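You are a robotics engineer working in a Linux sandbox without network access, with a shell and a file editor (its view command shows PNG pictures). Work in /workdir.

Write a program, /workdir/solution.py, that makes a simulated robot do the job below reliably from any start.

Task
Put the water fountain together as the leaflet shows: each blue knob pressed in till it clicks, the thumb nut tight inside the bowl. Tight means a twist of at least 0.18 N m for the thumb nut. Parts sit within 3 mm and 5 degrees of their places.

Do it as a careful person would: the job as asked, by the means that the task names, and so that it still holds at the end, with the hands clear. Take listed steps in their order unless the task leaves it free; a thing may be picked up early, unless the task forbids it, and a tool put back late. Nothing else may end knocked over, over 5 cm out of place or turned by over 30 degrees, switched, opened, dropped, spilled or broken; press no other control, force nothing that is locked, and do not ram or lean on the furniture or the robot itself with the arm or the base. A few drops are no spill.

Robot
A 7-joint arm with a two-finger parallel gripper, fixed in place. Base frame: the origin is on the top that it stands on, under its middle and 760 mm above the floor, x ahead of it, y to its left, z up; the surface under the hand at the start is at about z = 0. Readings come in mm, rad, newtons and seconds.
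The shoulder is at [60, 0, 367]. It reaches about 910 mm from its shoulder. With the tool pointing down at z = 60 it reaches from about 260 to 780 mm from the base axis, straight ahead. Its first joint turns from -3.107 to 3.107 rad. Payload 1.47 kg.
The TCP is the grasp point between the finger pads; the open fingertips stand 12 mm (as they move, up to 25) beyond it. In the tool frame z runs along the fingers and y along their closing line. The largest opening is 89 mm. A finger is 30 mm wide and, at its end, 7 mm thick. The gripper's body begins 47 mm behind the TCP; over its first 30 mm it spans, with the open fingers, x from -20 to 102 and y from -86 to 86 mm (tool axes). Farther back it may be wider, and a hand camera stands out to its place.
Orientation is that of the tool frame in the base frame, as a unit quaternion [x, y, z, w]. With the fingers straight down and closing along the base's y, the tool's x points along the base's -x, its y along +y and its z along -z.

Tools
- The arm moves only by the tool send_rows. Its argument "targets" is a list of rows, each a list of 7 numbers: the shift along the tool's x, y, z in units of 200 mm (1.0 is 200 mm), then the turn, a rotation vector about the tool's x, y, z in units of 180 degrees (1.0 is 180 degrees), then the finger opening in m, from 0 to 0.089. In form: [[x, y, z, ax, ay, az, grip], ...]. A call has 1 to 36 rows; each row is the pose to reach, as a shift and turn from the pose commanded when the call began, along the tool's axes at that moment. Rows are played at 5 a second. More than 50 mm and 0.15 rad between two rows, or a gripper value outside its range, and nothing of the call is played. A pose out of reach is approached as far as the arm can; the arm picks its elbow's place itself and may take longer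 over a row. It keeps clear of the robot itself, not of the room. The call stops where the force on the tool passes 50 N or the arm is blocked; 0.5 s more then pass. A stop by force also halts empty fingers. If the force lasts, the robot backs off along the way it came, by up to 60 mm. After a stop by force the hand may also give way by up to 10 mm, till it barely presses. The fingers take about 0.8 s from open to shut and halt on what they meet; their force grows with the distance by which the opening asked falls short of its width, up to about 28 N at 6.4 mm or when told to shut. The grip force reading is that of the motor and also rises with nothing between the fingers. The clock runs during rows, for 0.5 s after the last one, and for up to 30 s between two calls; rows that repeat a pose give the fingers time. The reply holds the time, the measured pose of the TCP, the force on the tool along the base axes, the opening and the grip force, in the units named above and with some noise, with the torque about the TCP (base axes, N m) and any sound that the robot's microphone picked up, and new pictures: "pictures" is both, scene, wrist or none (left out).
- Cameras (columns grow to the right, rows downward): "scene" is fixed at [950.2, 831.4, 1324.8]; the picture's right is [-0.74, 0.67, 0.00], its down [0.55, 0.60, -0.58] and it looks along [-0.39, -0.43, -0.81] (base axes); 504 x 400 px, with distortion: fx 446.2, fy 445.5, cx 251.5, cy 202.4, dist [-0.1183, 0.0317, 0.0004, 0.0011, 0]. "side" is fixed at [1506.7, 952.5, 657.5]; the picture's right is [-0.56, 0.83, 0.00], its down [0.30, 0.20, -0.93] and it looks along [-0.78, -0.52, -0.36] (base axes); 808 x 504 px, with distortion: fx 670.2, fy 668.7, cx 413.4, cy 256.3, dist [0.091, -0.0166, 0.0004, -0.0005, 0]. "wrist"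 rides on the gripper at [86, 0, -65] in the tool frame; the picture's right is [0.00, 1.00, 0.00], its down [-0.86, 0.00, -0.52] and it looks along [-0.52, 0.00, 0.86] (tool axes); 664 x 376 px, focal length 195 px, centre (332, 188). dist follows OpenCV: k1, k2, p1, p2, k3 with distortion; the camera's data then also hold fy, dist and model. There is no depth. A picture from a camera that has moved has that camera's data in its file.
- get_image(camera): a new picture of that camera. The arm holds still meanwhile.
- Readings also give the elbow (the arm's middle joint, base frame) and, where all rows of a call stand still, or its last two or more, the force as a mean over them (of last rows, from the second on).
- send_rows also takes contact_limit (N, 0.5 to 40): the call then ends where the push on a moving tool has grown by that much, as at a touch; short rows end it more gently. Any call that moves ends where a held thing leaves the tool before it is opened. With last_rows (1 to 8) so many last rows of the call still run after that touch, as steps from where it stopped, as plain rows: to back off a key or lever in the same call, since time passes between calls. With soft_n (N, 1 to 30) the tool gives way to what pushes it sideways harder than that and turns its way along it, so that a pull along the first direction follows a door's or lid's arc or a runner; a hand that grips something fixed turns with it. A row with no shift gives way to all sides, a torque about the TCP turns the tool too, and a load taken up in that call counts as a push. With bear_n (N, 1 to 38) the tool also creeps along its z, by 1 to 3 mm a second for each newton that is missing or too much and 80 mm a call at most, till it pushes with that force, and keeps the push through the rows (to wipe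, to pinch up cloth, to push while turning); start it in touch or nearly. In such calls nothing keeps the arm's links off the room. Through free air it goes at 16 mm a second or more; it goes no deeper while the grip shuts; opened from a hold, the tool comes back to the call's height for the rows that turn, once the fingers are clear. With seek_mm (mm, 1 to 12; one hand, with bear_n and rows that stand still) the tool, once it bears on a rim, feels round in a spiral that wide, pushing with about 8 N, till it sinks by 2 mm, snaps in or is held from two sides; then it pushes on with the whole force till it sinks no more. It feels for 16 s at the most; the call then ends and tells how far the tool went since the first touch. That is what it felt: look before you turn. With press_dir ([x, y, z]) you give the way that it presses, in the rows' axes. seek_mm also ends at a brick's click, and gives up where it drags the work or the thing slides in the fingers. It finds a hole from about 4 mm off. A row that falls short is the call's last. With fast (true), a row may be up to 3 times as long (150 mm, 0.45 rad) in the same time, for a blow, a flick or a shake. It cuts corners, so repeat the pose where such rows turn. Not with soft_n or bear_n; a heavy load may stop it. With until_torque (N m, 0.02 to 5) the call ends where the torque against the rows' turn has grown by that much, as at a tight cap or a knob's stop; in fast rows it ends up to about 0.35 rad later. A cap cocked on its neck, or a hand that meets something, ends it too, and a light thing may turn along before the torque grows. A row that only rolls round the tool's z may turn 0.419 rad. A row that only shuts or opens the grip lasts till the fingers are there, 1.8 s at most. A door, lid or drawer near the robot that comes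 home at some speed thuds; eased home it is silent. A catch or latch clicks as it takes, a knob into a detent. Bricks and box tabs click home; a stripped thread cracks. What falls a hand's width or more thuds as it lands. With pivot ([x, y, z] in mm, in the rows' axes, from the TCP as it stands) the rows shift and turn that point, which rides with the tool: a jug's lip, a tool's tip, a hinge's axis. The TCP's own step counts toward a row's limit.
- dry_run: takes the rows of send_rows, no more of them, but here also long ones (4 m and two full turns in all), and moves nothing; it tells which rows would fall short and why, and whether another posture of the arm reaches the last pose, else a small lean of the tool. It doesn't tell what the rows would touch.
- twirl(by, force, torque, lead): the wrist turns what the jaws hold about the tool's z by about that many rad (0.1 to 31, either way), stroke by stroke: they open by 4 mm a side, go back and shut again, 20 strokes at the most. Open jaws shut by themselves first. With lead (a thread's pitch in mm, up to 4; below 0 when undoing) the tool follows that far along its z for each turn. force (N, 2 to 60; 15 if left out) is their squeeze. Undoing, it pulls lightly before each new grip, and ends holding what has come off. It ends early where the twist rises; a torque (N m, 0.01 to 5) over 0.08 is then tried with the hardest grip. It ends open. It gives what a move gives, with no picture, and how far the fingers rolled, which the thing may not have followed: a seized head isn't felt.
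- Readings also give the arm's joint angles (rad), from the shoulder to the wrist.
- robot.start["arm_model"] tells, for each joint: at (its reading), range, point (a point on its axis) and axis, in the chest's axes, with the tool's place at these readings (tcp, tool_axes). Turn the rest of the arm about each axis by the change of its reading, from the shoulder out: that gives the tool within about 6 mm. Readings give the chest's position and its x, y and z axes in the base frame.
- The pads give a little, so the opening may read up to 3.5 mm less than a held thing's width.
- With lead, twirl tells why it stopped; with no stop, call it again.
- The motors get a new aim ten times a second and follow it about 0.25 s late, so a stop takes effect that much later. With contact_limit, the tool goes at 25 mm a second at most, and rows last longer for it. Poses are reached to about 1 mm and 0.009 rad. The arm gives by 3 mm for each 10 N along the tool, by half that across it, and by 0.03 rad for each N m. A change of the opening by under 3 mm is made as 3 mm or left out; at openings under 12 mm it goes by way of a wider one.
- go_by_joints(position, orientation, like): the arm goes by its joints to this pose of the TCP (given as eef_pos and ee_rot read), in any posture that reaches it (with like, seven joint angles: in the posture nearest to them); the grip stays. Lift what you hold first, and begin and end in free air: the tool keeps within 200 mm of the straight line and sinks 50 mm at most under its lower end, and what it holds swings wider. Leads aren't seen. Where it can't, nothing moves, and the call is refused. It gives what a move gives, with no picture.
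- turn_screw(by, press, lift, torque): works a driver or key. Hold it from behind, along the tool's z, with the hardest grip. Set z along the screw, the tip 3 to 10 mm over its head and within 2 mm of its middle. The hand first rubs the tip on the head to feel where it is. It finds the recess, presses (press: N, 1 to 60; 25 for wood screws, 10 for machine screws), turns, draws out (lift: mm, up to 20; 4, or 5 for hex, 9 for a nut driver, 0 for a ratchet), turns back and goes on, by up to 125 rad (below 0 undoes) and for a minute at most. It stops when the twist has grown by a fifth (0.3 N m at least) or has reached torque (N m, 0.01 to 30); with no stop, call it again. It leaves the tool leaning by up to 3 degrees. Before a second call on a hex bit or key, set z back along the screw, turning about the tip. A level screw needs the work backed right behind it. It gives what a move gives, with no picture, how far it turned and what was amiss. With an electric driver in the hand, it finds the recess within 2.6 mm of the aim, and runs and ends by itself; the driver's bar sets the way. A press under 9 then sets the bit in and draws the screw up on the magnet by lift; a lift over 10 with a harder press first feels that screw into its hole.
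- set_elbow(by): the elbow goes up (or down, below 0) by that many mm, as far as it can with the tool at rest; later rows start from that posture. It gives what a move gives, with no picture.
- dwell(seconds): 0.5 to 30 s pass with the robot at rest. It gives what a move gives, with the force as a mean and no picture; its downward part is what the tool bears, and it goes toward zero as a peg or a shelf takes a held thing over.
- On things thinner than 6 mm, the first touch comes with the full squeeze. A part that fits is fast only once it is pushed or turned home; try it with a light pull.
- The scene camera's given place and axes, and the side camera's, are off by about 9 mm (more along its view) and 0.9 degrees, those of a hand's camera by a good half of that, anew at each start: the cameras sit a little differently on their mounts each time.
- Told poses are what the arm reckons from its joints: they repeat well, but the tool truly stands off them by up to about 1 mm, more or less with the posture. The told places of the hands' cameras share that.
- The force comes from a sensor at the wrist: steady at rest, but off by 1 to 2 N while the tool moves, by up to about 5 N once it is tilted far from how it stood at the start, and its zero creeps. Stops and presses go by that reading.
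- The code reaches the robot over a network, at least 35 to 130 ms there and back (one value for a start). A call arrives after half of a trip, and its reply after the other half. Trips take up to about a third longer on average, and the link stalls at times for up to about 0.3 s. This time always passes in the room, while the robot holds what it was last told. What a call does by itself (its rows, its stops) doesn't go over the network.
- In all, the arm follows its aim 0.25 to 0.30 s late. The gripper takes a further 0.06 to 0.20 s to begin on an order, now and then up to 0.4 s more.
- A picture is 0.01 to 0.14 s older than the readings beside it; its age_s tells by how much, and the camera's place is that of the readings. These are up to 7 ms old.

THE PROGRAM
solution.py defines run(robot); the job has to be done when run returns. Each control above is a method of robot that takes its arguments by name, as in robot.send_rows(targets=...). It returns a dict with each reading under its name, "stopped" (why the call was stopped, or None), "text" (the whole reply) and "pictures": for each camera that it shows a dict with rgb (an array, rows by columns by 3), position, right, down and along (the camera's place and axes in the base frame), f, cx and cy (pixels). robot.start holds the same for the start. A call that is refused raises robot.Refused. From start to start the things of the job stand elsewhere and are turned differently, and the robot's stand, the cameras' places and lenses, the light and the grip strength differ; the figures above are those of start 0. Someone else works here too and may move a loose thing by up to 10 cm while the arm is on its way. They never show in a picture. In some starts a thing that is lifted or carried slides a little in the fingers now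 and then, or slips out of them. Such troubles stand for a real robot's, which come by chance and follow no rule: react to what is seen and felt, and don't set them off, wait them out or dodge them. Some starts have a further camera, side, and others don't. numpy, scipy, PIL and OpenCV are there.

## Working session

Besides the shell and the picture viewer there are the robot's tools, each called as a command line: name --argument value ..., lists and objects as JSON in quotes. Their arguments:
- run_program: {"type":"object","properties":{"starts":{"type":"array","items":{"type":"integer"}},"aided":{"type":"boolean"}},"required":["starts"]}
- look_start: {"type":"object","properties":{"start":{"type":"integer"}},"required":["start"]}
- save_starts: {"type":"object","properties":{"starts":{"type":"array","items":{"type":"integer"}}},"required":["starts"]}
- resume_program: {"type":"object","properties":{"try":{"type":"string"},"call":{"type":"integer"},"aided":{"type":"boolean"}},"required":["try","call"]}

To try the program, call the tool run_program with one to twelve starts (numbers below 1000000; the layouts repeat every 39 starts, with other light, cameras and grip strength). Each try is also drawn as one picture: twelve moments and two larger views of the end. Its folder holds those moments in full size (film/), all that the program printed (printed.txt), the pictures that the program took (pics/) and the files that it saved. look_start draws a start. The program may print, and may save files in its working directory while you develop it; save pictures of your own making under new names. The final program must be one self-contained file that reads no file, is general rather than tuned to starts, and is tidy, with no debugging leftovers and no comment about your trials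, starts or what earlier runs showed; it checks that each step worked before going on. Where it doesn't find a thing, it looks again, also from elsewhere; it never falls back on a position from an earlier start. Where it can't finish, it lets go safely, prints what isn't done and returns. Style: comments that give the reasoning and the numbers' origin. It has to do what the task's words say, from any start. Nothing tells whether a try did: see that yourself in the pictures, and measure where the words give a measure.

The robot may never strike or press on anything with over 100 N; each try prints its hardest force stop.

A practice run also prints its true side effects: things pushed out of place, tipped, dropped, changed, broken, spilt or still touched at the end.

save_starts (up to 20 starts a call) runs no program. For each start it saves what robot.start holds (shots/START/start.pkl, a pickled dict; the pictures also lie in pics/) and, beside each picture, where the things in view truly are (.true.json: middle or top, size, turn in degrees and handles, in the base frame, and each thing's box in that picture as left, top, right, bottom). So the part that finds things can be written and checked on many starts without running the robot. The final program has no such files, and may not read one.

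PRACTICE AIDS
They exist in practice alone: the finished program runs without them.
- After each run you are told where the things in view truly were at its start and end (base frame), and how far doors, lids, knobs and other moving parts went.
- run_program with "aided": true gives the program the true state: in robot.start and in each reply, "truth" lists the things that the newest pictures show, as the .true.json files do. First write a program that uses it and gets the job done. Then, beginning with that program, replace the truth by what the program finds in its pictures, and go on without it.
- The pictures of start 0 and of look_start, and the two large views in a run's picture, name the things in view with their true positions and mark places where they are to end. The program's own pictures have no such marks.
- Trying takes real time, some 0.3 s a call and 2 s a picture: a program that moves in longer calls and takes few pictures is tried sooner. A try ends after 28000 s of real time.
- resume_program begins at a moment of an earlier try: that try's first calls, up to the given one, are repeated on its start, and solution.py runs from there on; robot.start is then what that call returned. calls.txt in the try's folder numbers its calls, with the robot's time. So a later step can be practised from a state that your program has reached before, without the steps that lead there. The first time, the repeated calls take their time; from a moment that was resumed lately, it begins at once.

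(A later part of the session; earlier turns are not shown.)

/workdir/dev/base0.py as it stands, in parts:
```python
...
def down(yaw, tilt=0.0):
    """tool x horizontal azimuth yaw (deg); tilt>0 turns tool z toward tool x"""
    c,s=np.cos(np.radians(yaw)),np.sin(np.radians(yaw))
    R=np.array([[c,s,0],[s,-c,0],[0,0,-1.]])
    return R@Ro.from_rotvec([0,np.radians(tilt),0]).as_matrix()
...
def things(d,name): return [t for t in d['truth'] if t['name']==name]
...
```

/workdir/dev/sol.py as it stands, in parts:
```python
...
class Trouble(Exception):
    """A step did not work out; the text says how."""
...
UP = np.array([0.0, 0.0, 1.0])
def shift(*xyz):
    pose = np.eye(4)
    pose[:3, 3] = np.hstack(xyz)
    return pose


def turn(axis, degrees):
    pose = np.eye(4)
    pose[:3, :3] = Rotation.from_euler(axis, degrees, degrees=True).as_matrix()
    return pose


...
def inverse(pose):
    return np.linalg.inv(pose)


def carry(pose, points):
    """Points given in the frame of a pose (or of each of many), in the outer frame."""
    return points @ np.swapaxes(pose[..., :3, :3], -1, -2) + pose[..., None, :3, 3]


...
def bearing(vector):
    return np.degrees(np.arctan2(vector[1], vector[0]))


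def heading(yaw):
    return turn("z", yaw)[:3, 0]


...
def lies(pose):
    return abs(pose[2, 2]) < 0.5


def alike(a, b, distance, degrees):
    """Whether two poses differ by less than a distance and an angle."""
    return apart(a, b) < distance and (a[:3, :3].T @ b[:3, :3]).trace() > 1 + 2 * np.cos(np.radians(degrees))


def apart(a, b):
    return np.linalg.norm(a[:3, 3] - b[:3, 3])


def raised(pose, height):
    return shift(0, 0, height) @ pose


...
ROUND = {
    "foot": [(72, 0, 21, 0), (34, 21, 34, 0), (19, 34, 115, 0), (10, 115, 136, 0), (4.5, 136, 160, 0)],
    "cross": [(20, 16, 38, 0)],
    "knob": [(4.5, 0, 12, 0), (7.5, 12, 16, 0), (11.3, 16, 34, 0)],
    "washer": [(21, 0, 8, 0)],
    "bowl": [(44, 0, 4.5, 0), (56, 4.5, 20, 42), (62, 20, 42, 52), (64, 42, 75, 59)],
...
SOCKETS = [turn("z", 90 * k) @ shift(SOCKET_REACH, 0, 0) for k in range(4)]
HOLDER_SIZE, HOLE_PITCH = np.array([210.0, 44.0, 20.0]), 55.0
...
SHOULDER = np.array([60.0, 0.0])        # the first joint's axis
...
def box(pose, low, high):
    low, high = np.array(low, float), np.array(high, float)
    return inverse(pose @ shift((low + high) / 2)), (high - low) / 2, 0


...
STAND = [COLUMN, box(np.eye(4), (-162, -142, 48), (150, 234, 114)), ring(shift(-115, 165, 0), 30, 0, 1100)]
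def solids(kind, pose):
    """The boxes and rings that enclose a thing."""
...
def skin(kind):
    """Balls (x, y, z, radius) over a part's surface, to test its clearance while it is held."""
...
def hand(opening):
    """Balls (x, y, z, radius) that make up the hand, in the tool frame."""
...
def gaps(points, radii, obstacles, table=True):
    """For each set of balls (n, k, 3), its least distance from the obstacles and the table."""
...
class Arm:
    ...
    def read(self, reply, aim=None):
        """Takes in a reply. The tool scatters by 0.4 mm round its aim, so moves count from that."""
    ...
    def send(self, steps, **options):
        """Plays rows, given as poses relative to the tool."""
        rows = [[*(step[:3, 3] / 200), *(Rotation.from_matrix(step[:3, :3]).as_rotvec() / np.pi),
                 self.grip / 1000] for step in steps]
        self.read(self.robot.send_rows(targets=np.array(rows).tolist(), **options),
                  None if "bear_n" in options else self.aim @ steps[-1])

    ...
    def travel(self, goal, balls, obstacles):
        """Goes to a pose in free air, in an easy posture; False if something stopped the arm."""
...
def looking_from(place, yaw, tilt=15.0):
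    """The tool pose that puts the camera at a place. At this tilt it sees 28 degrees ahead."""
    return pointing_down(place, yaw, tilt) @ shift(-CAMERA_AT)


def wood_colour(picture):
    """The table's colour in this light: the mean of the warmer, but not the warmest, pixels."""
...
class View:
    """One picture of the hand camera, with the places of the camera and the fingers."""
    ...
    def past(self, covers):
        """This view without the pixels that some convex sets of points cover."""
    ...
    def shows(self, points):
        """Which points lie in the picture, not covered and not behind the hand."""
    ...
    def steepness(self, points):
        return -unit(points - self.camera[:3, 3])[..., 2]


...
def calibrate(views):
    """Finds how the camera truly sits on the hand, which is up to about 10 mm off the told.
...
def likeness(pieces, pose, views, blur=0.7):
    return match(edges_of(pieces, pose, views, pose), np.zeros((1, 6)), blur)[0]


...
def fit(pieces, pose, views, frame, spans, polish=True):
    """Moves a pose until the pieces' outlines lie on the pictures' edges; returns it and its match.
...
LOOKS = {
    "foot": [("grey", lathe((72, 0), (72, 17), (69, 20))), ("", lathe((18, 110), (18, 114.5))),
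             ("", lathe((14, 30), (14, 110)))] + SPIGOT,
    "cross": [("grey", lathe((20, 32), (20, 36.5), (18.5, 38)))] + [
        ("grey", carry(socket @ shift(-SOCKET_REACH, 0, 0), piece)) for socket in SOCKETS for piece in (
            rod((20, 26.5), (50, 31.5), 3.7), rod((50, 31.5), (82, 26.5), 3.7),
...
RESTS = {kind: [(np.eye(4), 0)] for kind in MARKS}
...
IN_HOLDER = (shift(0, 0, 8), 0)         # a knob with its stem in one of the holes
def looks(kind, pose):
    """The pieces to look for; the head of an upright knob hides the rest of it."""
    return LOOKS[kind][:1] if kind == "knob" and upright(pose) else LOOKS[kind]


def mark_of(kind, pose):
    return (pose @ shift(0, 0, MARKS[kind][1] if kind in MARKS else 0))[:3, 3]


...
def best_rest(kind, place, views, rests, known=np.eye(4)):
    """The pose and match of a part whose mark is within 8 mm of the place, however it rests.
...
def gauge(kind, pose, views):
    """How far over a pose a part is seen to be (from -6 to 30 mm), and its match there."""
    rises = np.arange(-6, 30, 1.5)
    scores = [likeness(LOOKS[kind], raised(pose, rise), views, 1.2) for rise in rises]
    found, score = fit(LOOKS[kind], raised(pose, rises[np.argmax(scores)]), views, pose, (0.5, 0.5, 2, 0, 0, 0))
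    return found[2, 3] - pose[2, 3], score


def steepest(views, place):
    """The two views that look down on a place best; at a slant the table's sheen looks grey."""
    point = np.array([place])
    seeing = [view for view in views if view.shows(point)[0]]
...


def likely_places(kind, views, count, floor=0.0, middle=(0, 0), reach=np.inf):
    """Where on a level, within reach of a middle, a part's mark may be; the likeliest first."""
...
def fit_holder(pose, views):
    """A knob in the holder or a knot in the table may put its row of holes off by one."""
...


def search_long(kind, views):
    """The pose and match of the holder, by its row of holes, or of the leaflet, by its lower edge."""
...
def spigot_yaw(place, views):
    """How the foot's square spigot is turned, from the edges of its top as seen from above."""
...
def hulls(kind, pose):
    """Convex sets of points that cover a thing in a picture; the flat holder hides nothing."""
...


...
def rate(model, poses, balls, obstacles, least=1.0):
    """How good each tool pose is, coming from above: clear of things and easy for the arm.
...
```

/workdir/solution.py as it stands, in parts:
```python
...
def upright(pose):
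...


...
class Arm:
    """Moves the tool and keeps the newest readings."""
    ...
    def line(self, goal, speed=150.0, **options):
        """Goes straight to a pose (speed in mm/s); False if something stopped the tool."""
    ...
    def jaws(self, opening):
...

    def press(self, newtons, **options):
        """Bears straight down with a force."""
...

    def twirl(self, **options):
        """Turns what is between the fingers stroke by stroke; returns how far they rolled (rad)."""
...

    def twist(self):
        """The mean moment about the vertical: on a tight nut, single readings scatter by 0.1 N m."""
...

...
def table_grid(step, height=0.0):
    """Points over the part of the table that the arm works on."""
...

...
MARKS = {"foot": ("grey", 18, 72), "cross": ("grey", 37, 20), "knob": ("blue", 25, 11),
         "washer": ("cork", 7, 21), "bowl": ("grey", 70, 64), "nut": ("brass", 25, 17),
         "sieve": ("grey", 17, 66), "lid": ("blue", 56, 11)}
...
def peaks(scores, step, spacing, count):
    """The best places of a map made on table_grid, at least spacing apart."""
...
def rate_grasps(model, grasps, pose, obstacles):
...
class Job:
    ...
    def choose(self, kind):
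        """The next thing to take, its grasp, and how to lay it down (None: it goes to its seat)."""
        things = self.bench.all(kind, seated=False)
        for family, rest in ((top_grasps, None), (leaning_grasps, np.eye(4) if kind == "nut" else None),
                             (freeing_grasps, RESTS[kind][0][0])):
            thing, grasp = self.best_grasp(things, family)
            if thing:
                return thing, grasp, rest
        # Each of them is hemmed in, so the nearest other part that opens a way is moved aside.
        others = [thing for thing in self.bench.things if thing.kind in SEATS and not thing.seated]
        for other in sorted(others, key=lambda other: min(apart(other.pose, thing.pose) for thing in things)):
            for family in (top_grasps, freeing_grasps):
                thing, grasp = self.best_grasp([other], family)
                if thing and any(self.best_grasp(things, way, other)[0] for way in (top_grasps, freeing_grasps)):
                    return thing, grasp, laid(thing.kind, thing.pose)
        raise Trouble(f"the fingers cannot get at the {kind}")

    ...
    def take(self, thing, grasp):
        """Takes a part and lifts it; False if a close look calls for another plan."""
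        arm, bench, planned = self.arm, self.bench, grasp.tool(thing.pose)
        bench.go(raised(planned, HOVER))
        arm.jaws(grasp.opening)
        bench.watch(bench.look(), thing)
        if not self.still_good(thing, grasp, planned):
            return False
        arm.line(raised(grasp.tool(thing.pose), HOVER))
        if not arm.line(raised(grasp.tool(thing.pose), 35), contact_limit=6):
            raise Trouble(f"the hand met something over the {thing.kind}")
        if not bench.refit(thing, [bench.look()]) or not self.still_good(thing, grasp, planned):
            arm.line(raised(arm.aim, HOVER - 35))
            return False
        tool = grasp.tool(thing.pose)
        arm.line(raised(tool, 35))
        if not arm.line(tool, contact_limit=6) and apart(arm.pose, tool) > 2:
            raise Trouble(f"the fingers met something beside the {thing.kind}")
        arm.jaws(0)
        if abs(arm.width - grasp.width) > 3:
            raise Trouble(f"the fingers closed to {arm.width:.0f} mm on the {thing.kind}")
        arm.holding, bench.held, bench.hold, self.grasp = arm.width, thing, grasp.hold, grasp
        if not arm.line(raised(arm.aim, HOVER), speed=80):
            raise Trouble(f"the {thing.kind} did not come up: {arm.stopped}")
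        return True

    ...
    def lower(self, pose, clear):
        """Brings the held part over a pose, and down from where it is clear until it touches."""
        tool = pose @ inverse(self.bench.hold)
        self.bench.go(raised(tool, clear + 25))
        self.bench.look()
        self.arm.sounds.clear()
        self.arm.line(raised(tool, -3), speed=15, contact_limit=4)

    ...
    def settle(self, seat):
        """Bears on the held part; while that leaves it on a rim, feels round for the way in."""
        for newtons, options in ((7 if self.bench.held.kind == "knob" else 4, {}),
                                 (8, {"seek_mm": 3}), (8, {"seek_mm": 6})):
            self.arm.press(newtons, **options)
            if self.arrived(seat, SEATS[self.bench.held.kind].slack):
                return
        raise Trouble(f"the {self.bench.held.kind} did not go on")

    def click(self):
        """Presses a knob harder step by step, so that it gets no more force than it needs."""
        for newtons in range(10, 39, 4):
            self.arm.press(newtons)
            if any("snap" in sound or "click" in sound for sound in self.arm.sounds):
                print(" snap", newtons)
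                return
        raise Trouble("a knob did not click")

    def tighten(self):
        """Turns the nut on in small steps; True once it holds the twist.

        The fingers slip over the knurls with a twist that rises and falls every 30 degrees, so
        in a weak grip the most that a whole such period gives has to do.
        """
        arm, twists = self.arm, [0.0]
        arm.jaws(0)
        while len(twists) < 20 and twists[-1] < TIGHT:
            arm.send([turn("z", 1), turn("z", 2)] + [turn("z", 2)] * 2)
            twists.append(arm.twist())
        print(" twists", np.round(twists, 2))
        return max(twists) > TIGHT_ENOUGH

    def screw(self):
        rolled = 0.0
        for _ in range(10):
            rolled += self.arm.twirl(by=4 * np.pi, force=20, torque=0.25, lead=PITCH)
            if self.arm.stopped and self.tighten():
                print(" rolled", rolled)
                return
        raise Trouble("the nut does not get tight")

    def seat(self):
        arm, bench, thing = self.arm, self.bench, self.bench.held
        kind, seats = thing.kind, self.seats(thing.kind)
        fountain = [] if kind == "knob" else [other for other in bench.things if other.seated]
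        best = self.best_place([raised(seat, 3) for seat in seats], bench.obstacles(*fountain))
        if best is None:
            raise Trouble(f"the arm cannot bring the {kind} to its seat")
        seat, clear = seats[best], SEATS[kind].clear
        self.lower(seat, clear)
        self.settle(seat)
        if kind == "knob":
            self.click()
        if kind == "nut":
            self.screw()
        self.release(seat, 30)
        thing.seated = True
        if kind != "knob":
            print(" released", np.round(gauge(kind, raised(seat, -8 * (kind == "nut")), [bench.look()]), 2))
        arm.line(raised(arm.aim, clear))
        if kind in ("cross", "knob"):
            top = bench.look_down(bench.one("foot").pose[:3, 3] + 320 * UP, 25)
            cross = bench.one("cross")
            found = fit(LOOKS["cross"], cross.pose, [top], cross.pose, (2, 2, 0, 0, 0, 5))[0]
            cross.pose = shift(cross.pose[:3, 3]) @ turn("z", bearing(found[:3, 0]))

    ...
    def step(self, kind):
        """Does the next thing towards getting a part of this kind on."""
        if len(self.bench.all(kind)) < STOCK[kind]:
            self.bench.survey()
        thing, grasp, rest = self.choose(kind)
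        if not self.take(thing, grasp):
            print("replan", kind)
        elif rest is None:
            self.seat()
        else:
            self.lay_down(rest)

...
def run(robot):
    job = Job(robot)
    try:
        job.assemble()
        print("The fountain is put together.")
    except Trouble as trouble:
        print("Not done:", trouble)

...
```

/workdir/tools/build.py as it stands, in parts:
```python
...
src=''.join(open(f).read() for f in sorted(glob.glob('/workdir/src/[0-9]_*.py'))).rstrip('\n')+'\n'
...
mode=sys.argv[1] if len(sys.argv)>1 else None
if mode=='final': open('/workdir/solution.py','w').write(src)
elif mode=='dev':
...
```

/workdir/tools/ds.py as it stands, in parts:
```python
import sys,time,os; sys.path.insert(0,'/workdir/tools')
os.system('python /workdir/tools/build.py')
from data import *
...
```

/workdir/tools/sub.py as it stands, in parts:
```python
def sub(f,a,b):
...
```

```bash
cd /workdir && cp -r src /tmp/src_before_refactor && cat > src/6_bench.py <<'EOF'


# ------------------------------------------------------------------ what is where on the table

# How many there are of each thing, in an order that finds the most telling ones first.
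KINDS = {"foot": 1, "lid": 1, "cross": 1, "bowl": 1, "sieve": 1, "washer": 1, "nut": 1,
         "holder": 1, "knob": 4, "leaflet": 1}
STOCK = {kind: count for kind, count in KINDS.items() if kind in ROUND}
# Under this match a thing is taken not to be there. Small things blur, so they match less well.
LEAST_MATCH = {"foot": 0.25, "lid": 0.3, "cross": 0.25, "bowl": 0.17, "sieve": 0.35, "washer": 0.27,
               "nut": 0.22, "knob": 0.12, "holder": 0.28, "leaflet": 0.2}
FAINT_MATCH = 0.1       # does for a part in the hand or on the fountain, much of which is hidden
# What a small part that falls may come to lie on: the height and radius of each such floor.
FLOORS = {"sieve": (3, 52), "bowl": (4.5, 42), "foot": (20, 68), "holder": (20, 105)}

# The leaflet's order. For each part: the height of its seat over the table; how far over the seat
# it is clear of what it goes onto (the stud ends at 160, the bowl's rim at 220); and how far over
# the seat it may seem to be and still have gone on, which is well under where it would stick.
# The nut's seat is where it sinks to on the stud's end, before it is screwed down.
Seat = collections.namedtuple("Seat", "height clear slack")
SEATS = {"cross": Seat(99, 57, 6), "knob": Seat(125, 22, 2.5), "washer": Seat(137, 35, 5),
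         "bowl": Seat(145, 27, 5), "nut": Seat(157.5, 77, 2.2), "sieve": Seat(204, 28, 5),
         "lid": Seat(216, 20, 4)}

# Camera places and yaws that between them see all the table that the arm reaches.
SURVEY = [((330, 520, 430), 15), ((400, 230, 430), 0), ((400, -40, 430), 0), ((320, -330, 430), -15),
          ((640, -150, 290), -50), ((640, 300, 290), 50)]
# Before the first look, anything as tall as the foot or the leaflet may stand anywhere.
UNKNOWN = [box(np.eye(4), (-100, -700, 0), (800, 900, 165)), box(np.eye(4), (-100, 230, 0), (180, 900, 240))]
# Someone may have moved a loose part, so the hand travels over the tallest, the bowl.
LOOSE_LAYER = box(np.eye(4), (-100, -700, 0), (800, 900, 60))


class Thing:
    def __init__(self, kind, pose, floor=0.0):
        self.kind, self.pose, self.floor, self.seated = kind, pose, floor, kind == "foot"

    def on_fountain(self):
        return self.floor > SEATS["cross"].height / 2


class Bench:
    """What is known of the things, and the looking that keeps it true."""

    def __init__(self, arm):
        self.arm, self.things = arm, []
        self.held, self.hold = None, None       # the part in the hand and its pose in the tool frame
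        self.wood, self.mount = None, np.eye(4)

    def all(self, kind, seated=None):
        return [thing for thing in self.things if thing.kind == kind and seated in (None, thing.seated)]

    def one(self, kind):
        return self.all(kind)[0]

    def lacking(self):
        return [kind for kind, count in STOCK.items() if len(self.all(kind)) < count]

    def seats(self, kind):
        """The free seats for a kind of part."""
        if kind != "knob":
            return [raised(self.one("foot").pose, SEATS[kind].height)]
        cross = raised(self.one("cross").pose, SEATS[kind].height - SEATS["cross"].height)
        return [cross @ socket for socket in SOCKETS
                if all(apart(cross @ socket, knob.pose) > 30 for knob in self.all(kind, seated=True))]

    # ---- getting about

    def obstacles(self, *but):
        return STAND + [solid for thing in self.things if thing not in (self.held, *but)
                        for solid in solids(thing.kind, thing.pose)]

    def balls(self, opening):
        """The hand with what it holds."""
        if not self.held:
            return hand(opening)
        part = skin(self.held.kind)
        part[:, :3] = carry(self.hold, part[:, :3])
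        return np.vstack([hand(opening), part])

    def go(self, goal):
        obstacles = self.obstacles() + ([LOOSE_LAYER] if self.all("foot") else UNKNOWN)
        if not self.arm.travel(goal, self.balls(self.arm.width), obstacles):
            raise Trouble(f"the arm did not get through ({self.arm.stopped or 'out of reach'})")

    def look(self):
        self.arm.send([np.eye(4)], pictures="wrist")
        picture = self.arm.reply["pictures"]["wrist"]
        if self.wood is None:
            self.wood = wood_colour(picture)
        return View(picture, self.arm.pose, self.arm.width, self.wood, self.mount)

    def look_from(self, *poses, first=False):
        """A picture from the easiest of some tool poses, or from the first that can be taken."""
        scores = rate(self.arm.model, poses, hand(self.arm.width), self.obstacles(), least=12)
        if not np.isfinite(scores.max()):
            raise Trouble("there is no room to look")
        self.go(poses[np.argmax(np.isfinite(scores) if first else scores)])
        return self.look()

    def tour(self, aside):
        views = []
        for place, yaw in SURVEY:
            try:                        # the pole behind the arm or the fountain may be in the way
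                views.append(self.look_from(*(looking_from(np.add(place, aside) + other, yaw)
                                              for other in ((0, 0, 0), (50, 0, 0), (100, 0, 50))), first=True))
            except Trouble:
                if self.arm.stopped:
                    raise
        if len(views) < 3:
            raise Trouble("the arm cannot look over the table")
        return views

    # ---- finding things

    def uncluttered(self, views, floor, *but):
        """The views without what known things cover, unless one of them is the floor to search."""
        covers = [hull for thing in self.things if thing not in but and not floor
                  for hull in hulls(thing.kind, thing.pose)]
        return [view.past(covers) for view in views]

    def rests(self, kind, place, floor):
        """How a part may rest on a floor with its mark at a place."""
        if floor > SEATS["cross"].height / 2:
            return [(shift(0, 0, floor), 90 if kind == "cross" else 0)]
        rests = [(raised(rest, floor), period) for rest, period in RESTS[kind]]
        for holder in self.all("holder") if kind == "knob" else ():
            along, across, _ = carry(inverse(holder.pose), np.array([place]))[0]
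            if np.abs(along) < 150 and np.hypot(along % HOLE_PITCH - HOLE_PITCH / 2, across) < 12:
                rests.append(IN_HOLDER)
        return rests

    def search(self, kind, views, floor=0.0, middle=(0, 0), reach=np.inf):
        """Adds the things of a kind that the views show on a floor and that are not known yet."""
        count, views = KINDS[kind], self.uncluttered(views, floor)
        if kind in STOCK:
            places = likely_places(kind, views, count - len(self.all(kind)) + 3, floor, middle, reach)
            found = [best_rest(kind, place[:2], steepest(views, place), self.rests(kind, place, floor))
                     for place in places]
        else:
            found = [search_long(kind, views)]
        for pose, score in sorted(found, key=lambda one: -one[1]):
            taken = [solid for thing in self.things if thing.kind in STOCK
                     for solid in solids(thing.kind, thing.pose)]
            if (score > LEAST_MATCH[kind] and len(self.all(kind)) < count
                    and gaps(mark_of(kind, pose)[None, None], np.zeros(1), taken, table=False)[0] > 0):
                self.things.append(Thing(kind, pose, floor))

    def identify(self, views):
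        for kind, count in KINDS.items():
            if len(self.all(kind)) < count:
                self.search(kind, views)

    def search_off_table(self, kind, views):
        """Looks for a part that may have fallen onto another one, or else onto its own seat."""
        for other in list(self.things) if kind in ("knob", "washer", "nut") else ():
            if other.kind in FLOORS and other.pose[2, 3] == 0 and kind in self.lacking():
                self.search(kind, views, FLOORS[other.kind][0], other.pose[:2, 3], FLOORS[other.kind][1])
        if kind in self.lacking():
            found = [(*gauge(kind, seat, steepest(views, mark_of(kind, seat))), seat) for seat in self.seats(kind)]
            rise, score, seat = max(found, key=lambda one: one[1])
            if score > FAINT_MATCH:
                self.things.append(Thing(kind, raised(seat, rise), seat[2, 3] + rise))

    def find_foot(self, views):
        """Finds how the camera sits on the hand, and the bare foot to a fraction of a mm."""
        self.mount, self.things = calibrate(views), []
        self.identify(views)
        if not self.all("foot"):
            return []
        foot, base, close = self.one("foot"), LOOKS["foot"][:1], []
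        place = foot.pose[:3, 3]
        away = bearing(place[:2] - SHOULDER)
        for side in (-1, 1):
            for camera in ((0, 0, 250), 70 * heading(away + 60 * side) + 290 * UP):
                close.append(self.look_from(*(looking_from(place + camera, away + side * yaw)
                                              for yaw in (60, 75, 90))))
        self.mount = calibrate(views + close)
        place = fit(base, foot.pose, close, foot.pose, (6, 6, 0, 0, 0, 0))[0][:3, 3]
        foot.pose = shift(place) @ turn("z", spigot_yaw(place, close[::2]))
        for view in close:
            self.check_foot(view)
        return close

    def check_foot(self, view):
        """Its rim matches by about 0.65 where it is, and by less than half of that 6 mm off."""
        if likeness(LOOKS["foot"][:1], self.one("foot").pose, [view], 1.2) < 0.3:
            raise Trouble("the foot is not where it was")

    def find_sockets(self):
        """Measures how the cross is turned, for it has some play on the spigot."""
        cross = self.one("cross")
        place = cross.pose[:3, 3] + 220 * UP
        top = self.look_from(*(looking_from(place, yaw, 25) for yaw in range(0, 360, 15)))
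        found, score = fit(LOOKS["cross"], cross.pose, [top], cross.pose, (2, 2, 0, 0, 0, 5))
        print(" sockets", round(score, 2))      # DEBUG
        if score < FAINT_MATCH:
            raise Trouble("the cross is not where it was")
        cross.pose = shift(cross.pose[:3, 3]) @ turn("z", bearing(found[:3, 0]))

    def survey(self, due):
        """Looks over the table, from other places each time, till all parts are found."""
        views, bare = [], due == "cross"
        for aside in ((0, 0, 0), (60, 110, 0), (-50, -110, 0)):
            views += self.tour(aside)
            if bare:
                views += self.find_foot(views)
                bare = not self.all("foot")
            self.things = [thing for thing in self.things if thing.seated or thing.kind == "leaflet"]
            self.identify(views)
            if not self.lacking():
                return
        if bare:
            raise Trouble("the foot is not to be seen")
        self.search_off_table(due, views)

    def refit(self, thing, view):
        """Measures a loose thing anew, however it rests; False if it is not where it was."""
        views, place = self.uncluttered([view], thing.floor, thing), mark_of(thing.kind, thing.pose)
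        if thing.kind == "holder":
            pose, score = fit_holder(thing.pose, views)
        else:
            pose, score = best_rest(thing.kind, place[:2], views,
                                    self.rests(thing.kind, place, thing.floor), thing.pose)
        if score > thing.least_match():
            thing.pose = pose
        return score > thing.least_match()

    def refine(self, thing, views):
        """Measures a part more closely; False if the last view does not show it there."""
        views, pieces = self.uncluttered(views, thing.floor, thing), looks(thing.kind, thing.pose)
        spans = (3, 3, 0, 0, 0, 8 if thing.kind == "cross" or lies(thing.pose) else 0)
        thing.pose = fit(pieces, thing.pose, views, shift(mark_of(thing.kind, thing.pose)), spans)[0]
        print(" near", thing.kind, np.round([likeness(pieces, thing.pose, [v], 1.2) for v in views], 2))      # DEBUG
        return likeness(pieces, thing.pose, views[-1:], 1.2) > FAINT_MATCH

    def watch(self, view, target):
        """Brings the target and the loose things beside it up to date from a picture.

        What is not where it was is searched for in the picture. A neighbour that is not found
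        there is left in its old place, to be on the safe side.
        """
        gone = []
        for thing in self.things:
            if thing.seated or thing.kind == "leaflet":
                continue
            mark = mark_of(thing.kind, thing.pose)[None]
            plain = view.steepness(mark)[0] > 0.7 and self.uncluttered([view], thing.floor, thing)[0].shows(mark)[0]
            if (thing is target or plain) and not self.refit(thing, view):
                gone.append(thing)
        if gone:
            self.things = [thing for thing in self.things if thing not in gone]
            self.identify([view])
            self.things += [thing for thing in gone if thing is not target
                            and len(self.all(thing.kind)) < KINDS[thing.kind]]
EOF
python - <<'EOF'
import sys; sys.path.insert(0,'/workdir/tools')
from sub import *
print(open('/workdir/tools/sub.py').read())
EOF
```

```text
def sub(f,a,b):
    f='/workdir/'+f; s=open(f).read(); assert s.count(a)==1,(f,a,s.count(a)); open(f,'w').write(s.replace(a,b))
def cut(f,a,z,b):
    """replace from a up to (not including) z"""
    f='/workdir/'+f; s=open(f).read(); i=s.index(a); j=s.index(z,i+1) if z else len(s); open(f,'w').write(s[:i]+b+s[j:])
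```

```bash
cd /workdir && python - <<'EOF'
import sys; sys.path.insert(0,'/workdir/tools')
from sub import *
f='src/6_bench.py'
sub(f,'''
    def on_fountain(self):
        return self.floor > SEATS["cross"].height / 2
''','')
sub(f,'''"holder": (20, 105)}
''','''"holder": (20, 105)}
ON_FOUNTAIN = 50.0      # any floor over this height is a seat on the fountain
''')
sub(f,'if floor > SEATS["cross"].height / 2:','if floor > ON_FOUNTAIN:')
sub(f,'''        if score > thing.least_match():
            thing.pose = pose
        return score > thing.least_match()
''','''        there = score > (FAINT_MATCH if thing.floor else LEAST_MATCH[thing.kind])
        if there:
            thing.pose = pose
        return there
''')
sub(f,'''FAINT_MATCH = 0.1       # does for a part in the hand or on the fountain, much of which is hidden''','''FAINT_MATCH = 0.1       # does for a part that the hand or other parts half hide''')
sub('tools/build.py',"if mode=='final': open('/workdir/solution.py','w').write(src)","if mode=='final': open('/workdir/solution.py','w').write(''.join(l for l in src.splitlines(True) if '# DEBUG' not in l))")
EOF
cat > src/7_job.py <<'EOF'


# ------------------------------------------------------------------------------------ the job

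HOVER = 105.0           # the hand looks at a part from this far over the grasp
PITCH, NUT_TRAVEL = 1.25, 8.0           # of the stud's M8 thread; from the nut's seat to the bowl
# N m: well over the 0.18 asked, for all the noise, and under the 0.6 at which the foot turns.
TIGHT, TIGHT_ENOUGH = 0.33, 0.26


def laid(kind, pose):
    """How a part is to rest when it is put aside."""
    return np.eye(4) if upright(pose) and kind != "knob" else RESTS[kind][0][0]


class Job:
    def __init__(self, robot):
        self.arm = Arm(robot)
        self.bench, self.mishaps = Bench(self.arm), (Trouble, robot.Refused)
        self.grasp, self.failed = None, []      # the grasp in use, and tool poses that came to nothing

    # ---- taking and laying down

    def best_grasp(self, things, family, *ignored):
        """The best of a family of grasps on any of the things: its score, the thing and the grasp."""
        best = (-np.inf, None, None)
        for thing in things:
            grasps = family(thing.kind, thing.pose)
            if grasps:
                scores = rate_grasps(self.arm.model, grasps, thing.pose, self.bench.obstacles(thing, *ignored))
                tries = np.array([sum(alike(grasp.tool(thing.pose), tool, 15, 12) for tool in self.failed)
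                                  for grasp in grasps])
                scores -= np.where(tries < 2, tries, np.inf)
                best = max(best, (scores.max(), thing, grasps[scores.argmax()]), key=lambda one: one[0])
        return best

    def choose(self, kind):
        """The next thing to take, its grasp, and how to lay it down (None: it goes to its seat)."""
        things = self.bench.all(kind, seated=False)
        # The nut has to be turned from above, so a lying one is first stood on the table.
        for family, rest in ((top_grasps, None), (leaning_grasps, np.eye(4) if kind == "nut" else None),
                             (freeing_grasps, RESTS[kind][0][0])):
            _, thing, grasp = self.best_grasp(things, family)
            if thing:
                return thing, grasp, rest
        # Each of them is hemmed in, so the nearest other part that opens a way is moved aside.
        others = [thing for thing in self.bench.things if thing.kind in SEATS and not thing.seated]
        for other in sorted(others, key=lambda other: min(apart(other.pose, thing.pose) for thing in things)):
            for family in (top_grasps, freeing_grasps):
                _, thing, grasp = self.best_grasp([other], family)
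                if thing and any(self.best_grasp(things, way, other)[1] for way in (top_grasps, freeing_grasps)):
                    return thing, grasp, laid(thing.kind, thing.pose)
        self.failed.clear()
        raise Trouble(f"the fingers cannot get at the {kind}")

    def still_good(self, thing, grasp, planned):
        tool = grasp.tool(thing.pose)
        return thing in self.bench.things and alike(tool, planned, 15, 18) and np.isfinite(
            rate(self.arm.model, [tool], hand(grasp.opening), self.bench.obstacles(thing), least=-1.5)[0])

    def take(self, thing, grasp):
        """Closes the fingers on a part; False if a close look calls for another plan."""
        arm, bench, planned = self.arm, self.bench, grasp.tool(thing.pose)
        self.failed.append(planned)
        bench.go(raised(planned, HOVER))
        arm.jaws(grasp.opening)
        high = bench.look()
        bench.watch(high, thing)
        if not self.still_good(thing, grasp, planned):
            return False
        arm.line(raised(grasp.tool(thing.pose), HOVER))
        if not arm.line(raised(grasp.tool(thing.pose), 35), contact_limit=6):
            raise Trouble(f"the hand did not get down to the {thing.kind}")
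        if not bench.refine(thing, [high, bench.look()]) or not self.still_good(thing, grasp, planned):
            arm.line(raised(arm.aim, HOVER - 35))
            return False
        tool = grasp.tool(thing.pose)
        arm.line(raised(tool, 35))
        arm.line(tool, contact_limit=6)
        # A wide part that has fallen may lean on another one, and so be met sooner.
        if apart(arm.pose, tool) > (15 if MARKS[thing.kind][2] > 40 or thing.kind == "lid" else 2.5):
            raise Trouble(f"the fingers did not get round the {thing.kind}")
        arm.jaws(0)
        if not grasp.widths[0] < arm.width < grasp.widths[1]:
            raise Trouble(f"the fingers closed to {arm.width:.0f} mm on the {thing.kind}")
        arm.holding, bench.held, bench.hold, self.grasp = arm.width, thing, grasp.hold, grasp
        self.failed.pop()
        return True

    def rate_places(self, poses, balls):
        return rate(self.arm.model, np.array(poses) @ inverse(self.bench.hold), balls, self.bench.obstacles(), 0)

    def lower(self, pose, clear):
        """Brings the held part over a pose, and down from where it is clear until it touches."""
        arm, bench, tool = self.arm, self.bench, pose @ inverse(self.bench.hold)
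        bench.go(raised(tool, clear + 25))
        if bench.held.kind == "cross" and pose[2, 3] > ON_FOUNTAIN:
            bench.check_foot(bench.look())
        else: bench.look()      # DEBUG
        arm.sounds.clear()
        arm.line(raised(tool, -3), speed=15, contact_limit=4)

    def release(self, pose, rise):
        arm, bench = self.arm, self.bench
        bench.held.pose, bench.held = pose, None
        arm.jaws(self.grasp.opening)
        arm.line(raised(arm.aim, rise), speed=80)

    def free_spots(self):
        """A few places with much room round them, near the hand and at an easy reach."""
        grid = table_grid(25, 20)
        room = gaps(grid.reshape(-1, 1, 3), np.array([170.0]), self.bench.obstacles(), table=False)
        merit = 1 + (np.minimum(room, 0).reshape(grid.shape[:2])
                     - 0.4 * np.abs(np.linalg.norm(grid[..., :2] - SHOULDER, axis=2) - 500)
                     - 0.05 * np.linalg.norm(grid - self.arm.pose[:3, 3], axis=2)) / 400
        # The table goes on for this far round the foot, and no nearer to the robot.
        merit[(np.abs(grid - self.bench.one("foot").pose[:3, 3] - (95, 0, 0)) > (145, 400, 99)).any(2)] = 0
        return peaks(merit, 25, 70, 6)

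    def lay_down(self, rest):
        """Sets the held part down where it can be taken again well, or else back where it was."""
        bench, thing = self.bench, self.bench.held
        rest = min((rest @ turn("z", roll) for roll in range(0, 360, 15)),      # with the hand on top
                   key=lambda rolled: (rolled @ inverse(bench.hold))[2, 2])
        best, place = -np.inf, thing.pose
        for rank, spot in enumerate(self.free_spots()):
            poses = [shift(spot, 0) @ turn("z", yaw) @ rest for yaw in range(0, 360, 20)]
            for pose, score in zip(poses, self.rate_places(poses, bench.balls(self.grasp.opening)) - rank / 3):
                if score > best and lies(pose):
                    score += 1 + self.best_grasp([Thing(thing.kind, pose)], leaning_grasps)[0]
                if score > best:
                    best, place = score, pose
        self.lower(place, HOVER - 25)
        # A part slides by up to 8 mm in the fingers; any higher, it is on top of something.
        if (self.arm.pose @ bench.hold)[2, 3] > place[2, 3] + 15:
            raise Trouble(f"something is in the way under the {thing.kind}")
        thing.floor *= place is thing.pose
        self.release(place, HOVER)

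    # ---- putting together

    def bring(self):
        """Brings the held part down onto the seat, and in the turn, that suits the arm best."""
        kind = self.bench.held.kind
        seats = [seat @ turn("z", yaw) for seat in self.bench.seats(kind)
                 for yaw in range(0, 360, 90 if kind == "cross" else 15)]
        scores = self.rate_places(raised(np.array(seats), 3), hand(self.grasp.opening))
        if not np.isfinite(scores.max()):
            raise Trouble(f"the arm cannot bring the {kind} to its seat")
        self.lower(seats[scores.argmax()], SEATS[kind].clear)
        return seats[scores.argmax()]

    def arrived(self, seat):
        """Whether the held part is down on its seat. It may have slid in the fingers, so also by sight."""
        kind, pose = self.bench.held.kind, self.arm.pose @ self.bench.hold
        reckoned = pose[2, 3] - seat[2, 3]
        seen, score = gauge(kind, raised(pose, -reckoned), [self.bench.look()])
        print(" over", kind, round(reckoned, 1), round(seen, 1), round(score, 2))      # DEBUG
        if reckoned < -12:
            raise Trouble(f"there is no seat under the {kind}")
        return reckoned < 2.5 or (seen < SEATS[kind].slack and score > FAINT_MATCH and kind != "knob")

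    def settle(self, seat):
        """Bears on the held part; while that leaves it on a rim, feels round for the way in."""
        kind = self.bench.held.kind
        for newtons, options in ((7 if kind == "knob" else 4, {}), (8, {"seek_mm": 3}), (8, {"seek_mm": 6})):
            self.arm.press(newtons, **options)
            if self.arrived(seat):
                return
        raise Trouble(f"the {kind} did not go on")

    def click(self):
        """Presses a knob harder step by step, so that it gets no more force than it needs."""
        for newtons in range(10, 39, 4):
            self.arm.press(newtons)
            if any("snap" in sound or "click" in sound for sound in self.arm.sounds):
                print(" snap", newtons)      # DEBUG
                self.arm.sounds.clear()
                return
        raise Trouble("a knob did not click")

    def tighten(self):
        """Turns the nut on in small steps; True once it holds the twist.

        The fingers slip over the knurls with a twist that rises and falls every 30 degrees, so
        in a weak grip the most that a whole such period gives has to do.
        """
        arm, twists = self.arm, [0.0]
        arm.jaws(0)
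        while len(twists) < 20 and twists[-1] < TIGHT:
            arm.send([turn("z", 1)] + [turn("z", 2)] * 3)
            twists.append(arm.twist())
        print(" twists", np.round(twists, 2))      # DEBUG
        return max(twists) > TIGHT_ENOUGH

    def screw(self):
        """Runs the nut down, two turns at a time: it takes 6.4."""
        for _ in range(10):
            self.arm.twirl(by=4 * np.pi, force=20, torque=0.25, lead=PITCH)
            if self.arm.stopped and self.tighten():
                return
        raise Trouble("the nut does not get tight")

    def fasten(self, seat):
        """Pushes or screws the held part home, lets go, and looks whether it stays there."""
        arm, thing = self.arm, self.bench.held
        self.settle(seat)
        if thing.kind == "knob":
            self.click()
        if thing.kind == "nut":
            self.screw()
            seat = raised(seat, -NUT_TRAVEL)
        self.release(seat, 30)
        if thing.kind != "knob":        # a knob's click has told more than a picture can
            seen, score = gauge(thing.kind, seat, [self.bench.look()])
            print(" released", round(seen, 1), round(score, 2))      # DEBUG
            if seen > SEATS[thing.kind].slack + 2.5 or score < FAINT_MATCH:
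                raise Trouble(f"the {thing.kind} does not sit right")
        thing.seated = True
        arm.line(raised(arm.aim, SEATS[thing.kind].clear))

    def step(self, kind):
        """Does the next thing towards getting a part of this kind on."""
        arm, bench = self.arm, self.bench
        if kind == "knob":
            bench.find_sockets()
        thing, grasp, rest = self.choose(kind)
        if not self.take(thing, grasp):
            print(" replan", kind)      # DEBUG
            return
        if thing.floor > ON_FOUNTAIN:   # it may have caught already, so it is not pulled at
            self.fasten(min(bench.seats(kind), key=lambda seat: apart(seat, thing.pose)))
        elif not arm.line(raised(arm.aim, HOVER), speed=80):
            raise Trouble(f"the {thing.kind} did not come up")
        elif rest is None:
            self.fasten(self.bring())
        else:
            self.lay_down(rest)

    def let_go(self):
        """After a mishap: gets the hand empty and clear."""
        arm, bench = self.arm, self.bench
        # The heaviest part weighs 3 N; one that takes more to lift is stuck, and is left there.
        if arm.holding and not arm.line(raised(arm.aim, 20), contact_limit=8) and arm.stopped:
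            arm.press(2)
            arm.holding = 0.0
        if not arm.holding:
            bench.held = None
            arm.jaws(arm.width + 8)
        arm.line(raised(arm.aim, np.clip(380 - arm.pose[2, 3], 0, HOVER)), speed=60)
        if arm.holding:
            self.lay_down(laid(bench.held.kind, arm.pose @ bench.hold))

    def put_on(self, kind):
        """Gets all parts of a kind on. After each mishap it looks at everything anew."""
        bench, upsets, upset = self.bench, 0, False
        for _ in range(8 + 4 * STOCK[kind]):
            try:
                if upset:
                    self.let_go()
                if upset or kind in bench.lacking():
                    bench.survey(kind)
                if not bench.all(kind, seated=False):
                    raise Trouble(f"no {kind} is to be seen")
                upset = False
                self.step(kind)
            except self.mishaps as mishap:
                print(f"With the {kind}: {mishap}.")
                upsets, upset = upsets + 1, True
            if len(bench.all(kind, seated=True)) == STOCK[kind]:
                return True
            if upsets > 5 + STOCK[kind]:
                break
        return False

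    def withdraw(self):
        """Leaves the hand empty and clear; at worst a held part is set down right where it is."""
        for _ in range(3):
            try:
                return self.let_go()
            except self.mishaps:
                pass
        self.arm.holding = 0.0
        self.arm.line(raised(self.arm.aim, -self.arm.pose[2, 3]), contact_limit=4)
        self.let_go()


def run(robot):
    job, left = Job(robot), list(SEATS)
    while left and job.put_on(left[0]):
        left.pop(0)
    job.withdraw()
    print(f"Not done: the {', '.join(left)} still to go on." if left else "The fountain is put together.")
EOF
python tools/build.py dev && python -c "import sys; sys.path.insert(0,'dev'); import sol" && (python /tmp/t2.py > /tmp/t2.out 2>&1 & python /tmp/t4.py > /tmp/t4.out 2>&1; wait; cat /tmp/t2.out /tmp/t4.out)
```

```text
0 12 knob:F-1.4 knob:F-2.0 nut:F-0.9
1 5 knob:L-3.3 knob:F-3.2
2 1
3 1 bowl:T-2.6 nut:L-2.4
4 2 knob:F-3.0 nut:L-3.8
5 2 knob:F-1.8 nut:L-2.3
6 1 knob:L-1.9 knob:L-2.9 nut:L-2.7
7 3 knob:L-2.3 knob:L-2.5 knob:F-2.9
8 6 knob:F-1.4
9 1 knob:L-2.3 knob:L-2.5
10 5 knob:L-2.7 knob:L-3.5 knob:F-2.9
11 4 knob:F-1.4 nut:F-0.9
12 1
13 1
14 8 knob:F-0.3 knob:F-2.1 nut:F-0.4
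15 1 knob:L-2.1 knob:L-2.2 knob:L-2.7 nut:L-2.3
16 4 knob:L-4.4 knob:F-1.1 nut:L-3.0
17 25 knob:F-1.0 knob:F-1.1 knob:F-1.8 knob:F-2.9 nut:F-0.3
18 6 knob:L-1.9 knob:F-0.3 knob:F-2.0 nut:L-3.1
19 2 knob:L-2.1 knob:F-0.3 nut:L-3.4
20 1 knob:L-2.8
21 1 knob:L-1.8 knob:L-3.0 knob:L-3.4 knob:L-2.8
22 1 knob:L-2.0
23 1 knob:L-1.8 knob:L-2.1 nut:L-1.9
24 7 knob:L-4.5 knob:F-1.4 knob:F-2.5
25 4 knob:F-3.1
26 3 knob:L-2.5 knob:F-0.7 nut:L-2.1
27 2 knob:F-2.2 nut:L-2.7
28 10 knob:F-0.9 knob:F-1.7 nut:F-0.2
29 2 nut:F-0.5
30 3 knob:L-3.5 knob:L-4.0 knob:F-2.3 nut:F-0.7
31 4 knob:L-2.8 knob:F-1.5
32 3 knob:L-4.0 knob:F-1.5
33 1 knob:L-2.2 nut:L-1.8
34 1 knob:L-3.4 knob:L-3.6 knob:L-3.6 nut:L-4.2
35 1 knob:L-1.9 nut:L-2.6
36 7 knob:L-2.2 knob:F-1.6 knob:F-2.5
37 1 knob:L-1.8 knob:L-2.3
38 2 nut:F-0.7
start44 6.9 fo1/58 li1/58 cr2/56 bo1/51 si1/80 wa1/76 nu2/40 ho2/40 [0.12, 0.19, 0.13] kn2/53 kn2/47 kn1/44 kn3/41 le4/55 []
start47 6.4 fo1/59 li1/62 cr0/53 bo1/42 si1/72 wa1/72 nu2/51 ho1/51 [0.16, 0.28, 0.18] kn1/44 kn2/42 kn1/40 kn1/37 le2/47 []
start66 6.1 fo1/53 li1/60 cr1/56 bo1/55 si0/73 wa1/71 nu1/58 ho1/48 [0.16, 0.26, 0.17] kn1/39 kn1/38 kn1/34 kn1/28 le3/43 []
start39 6.5 fo1/57 li1/61 cr2/66 bo1/52 si0/74 wa0/74 nu1/58 ho0/50 [0.18, 0.26, 0.19] kn1/43 kn2/40 kn2/35 kn0/31 le4/42 []
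start40 6.5 fo2/60 li2/65 cr3/58 bo3/30 si2/74 wa1/76 nu1/68 ho3/54 [0.21, 0.34, 0.21] kn2/36 kn4/35 kn3/34 kn3/33 le5/55 []
start41 5.9 fo1/63 li1/55 cr1/56 bo1/50 si1/77 wa1/70 nu2/45 ho1/50 [0.15, 0.23, 0.18] kn1/42 kn2/42 kn1/38 kn2/31 le3/42 []
start42 7.7 fo2/49 li1/57 cr1/52 bo2/50 si2/69 wa2/69 nu3/57 ho2/45 [0.19, 0.31, 0.21] kn1/41 kn1/40 kn1/28 kn2/28 le3/47 []
start43 5.9 fo0/62 li1/61 cr0/67 bo1/50 si1/73 wa1/76 nu1/56 ho0/53 [0.18, 0.28, 0.18] kn1/50 kn1/43 kn1/42 kn12/36 le5/37 []
start45 7.2 fo1/55 li1/60 cr1/61 bo1/45 si1/73 wa1/72 nu1/69 ho0/51 [0.19, 0.31, 0.2] kn1/47 kn1/46 kn2/44 kn1/43 le2/53 []
start46 8.1 fo2/60 li2/67 cr1/65 bo1/35 si2/72 wa2/59 nu3/59 ho1/47 [0.15, 0.26, 0.17] kn1/36 kn1/35 kn3/32 kn5/26 le2/42 []
start48 5.9 fo2/46 li1/58 cr1/50 bo1/42 si0/66 wa1/64 nu2/42 ho1/41 [0.12, 0.21, 0.13] kn0/37 kn2/36 kn0/34 kn1/26 le2/43 []
start49 6.0 fo2/45 li3/59 cr3/62 bo3/42 si1/63 wa3/65 nu4/62 ho1/48 [0.17, 0.29, 0.2] kn3/36 kn9/32 kn4/29 kn3/26 le3/36 []
start50 5.8 fo2/59 li1/65 cr1/64 bo1/51 si0/72 wa2/74 nu1/58 ho1/52 [0.2, 0.31, 0.2] kn0/47 kn1/45 kn0/36 kn2/34 le4/42 []
start51 6.2 fo1/51 li1/57 cr1/60 bo1/40 si1/65 wa1/71 nu2/34 ho2/46 [0.17, 0.28, 0.17] kn1/41 kn1/40 kn2/36 kn1/31 le2/44 []
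start52 5.9 fo0/55 li1/61 cr1/64 bo1/46 si1/71 wa1/52 nu1/55 ho1/44 [0.13, 0.27, 0.18] kn1/39 kn0/33 kn0/33 kn0/32 le2/42 []
```

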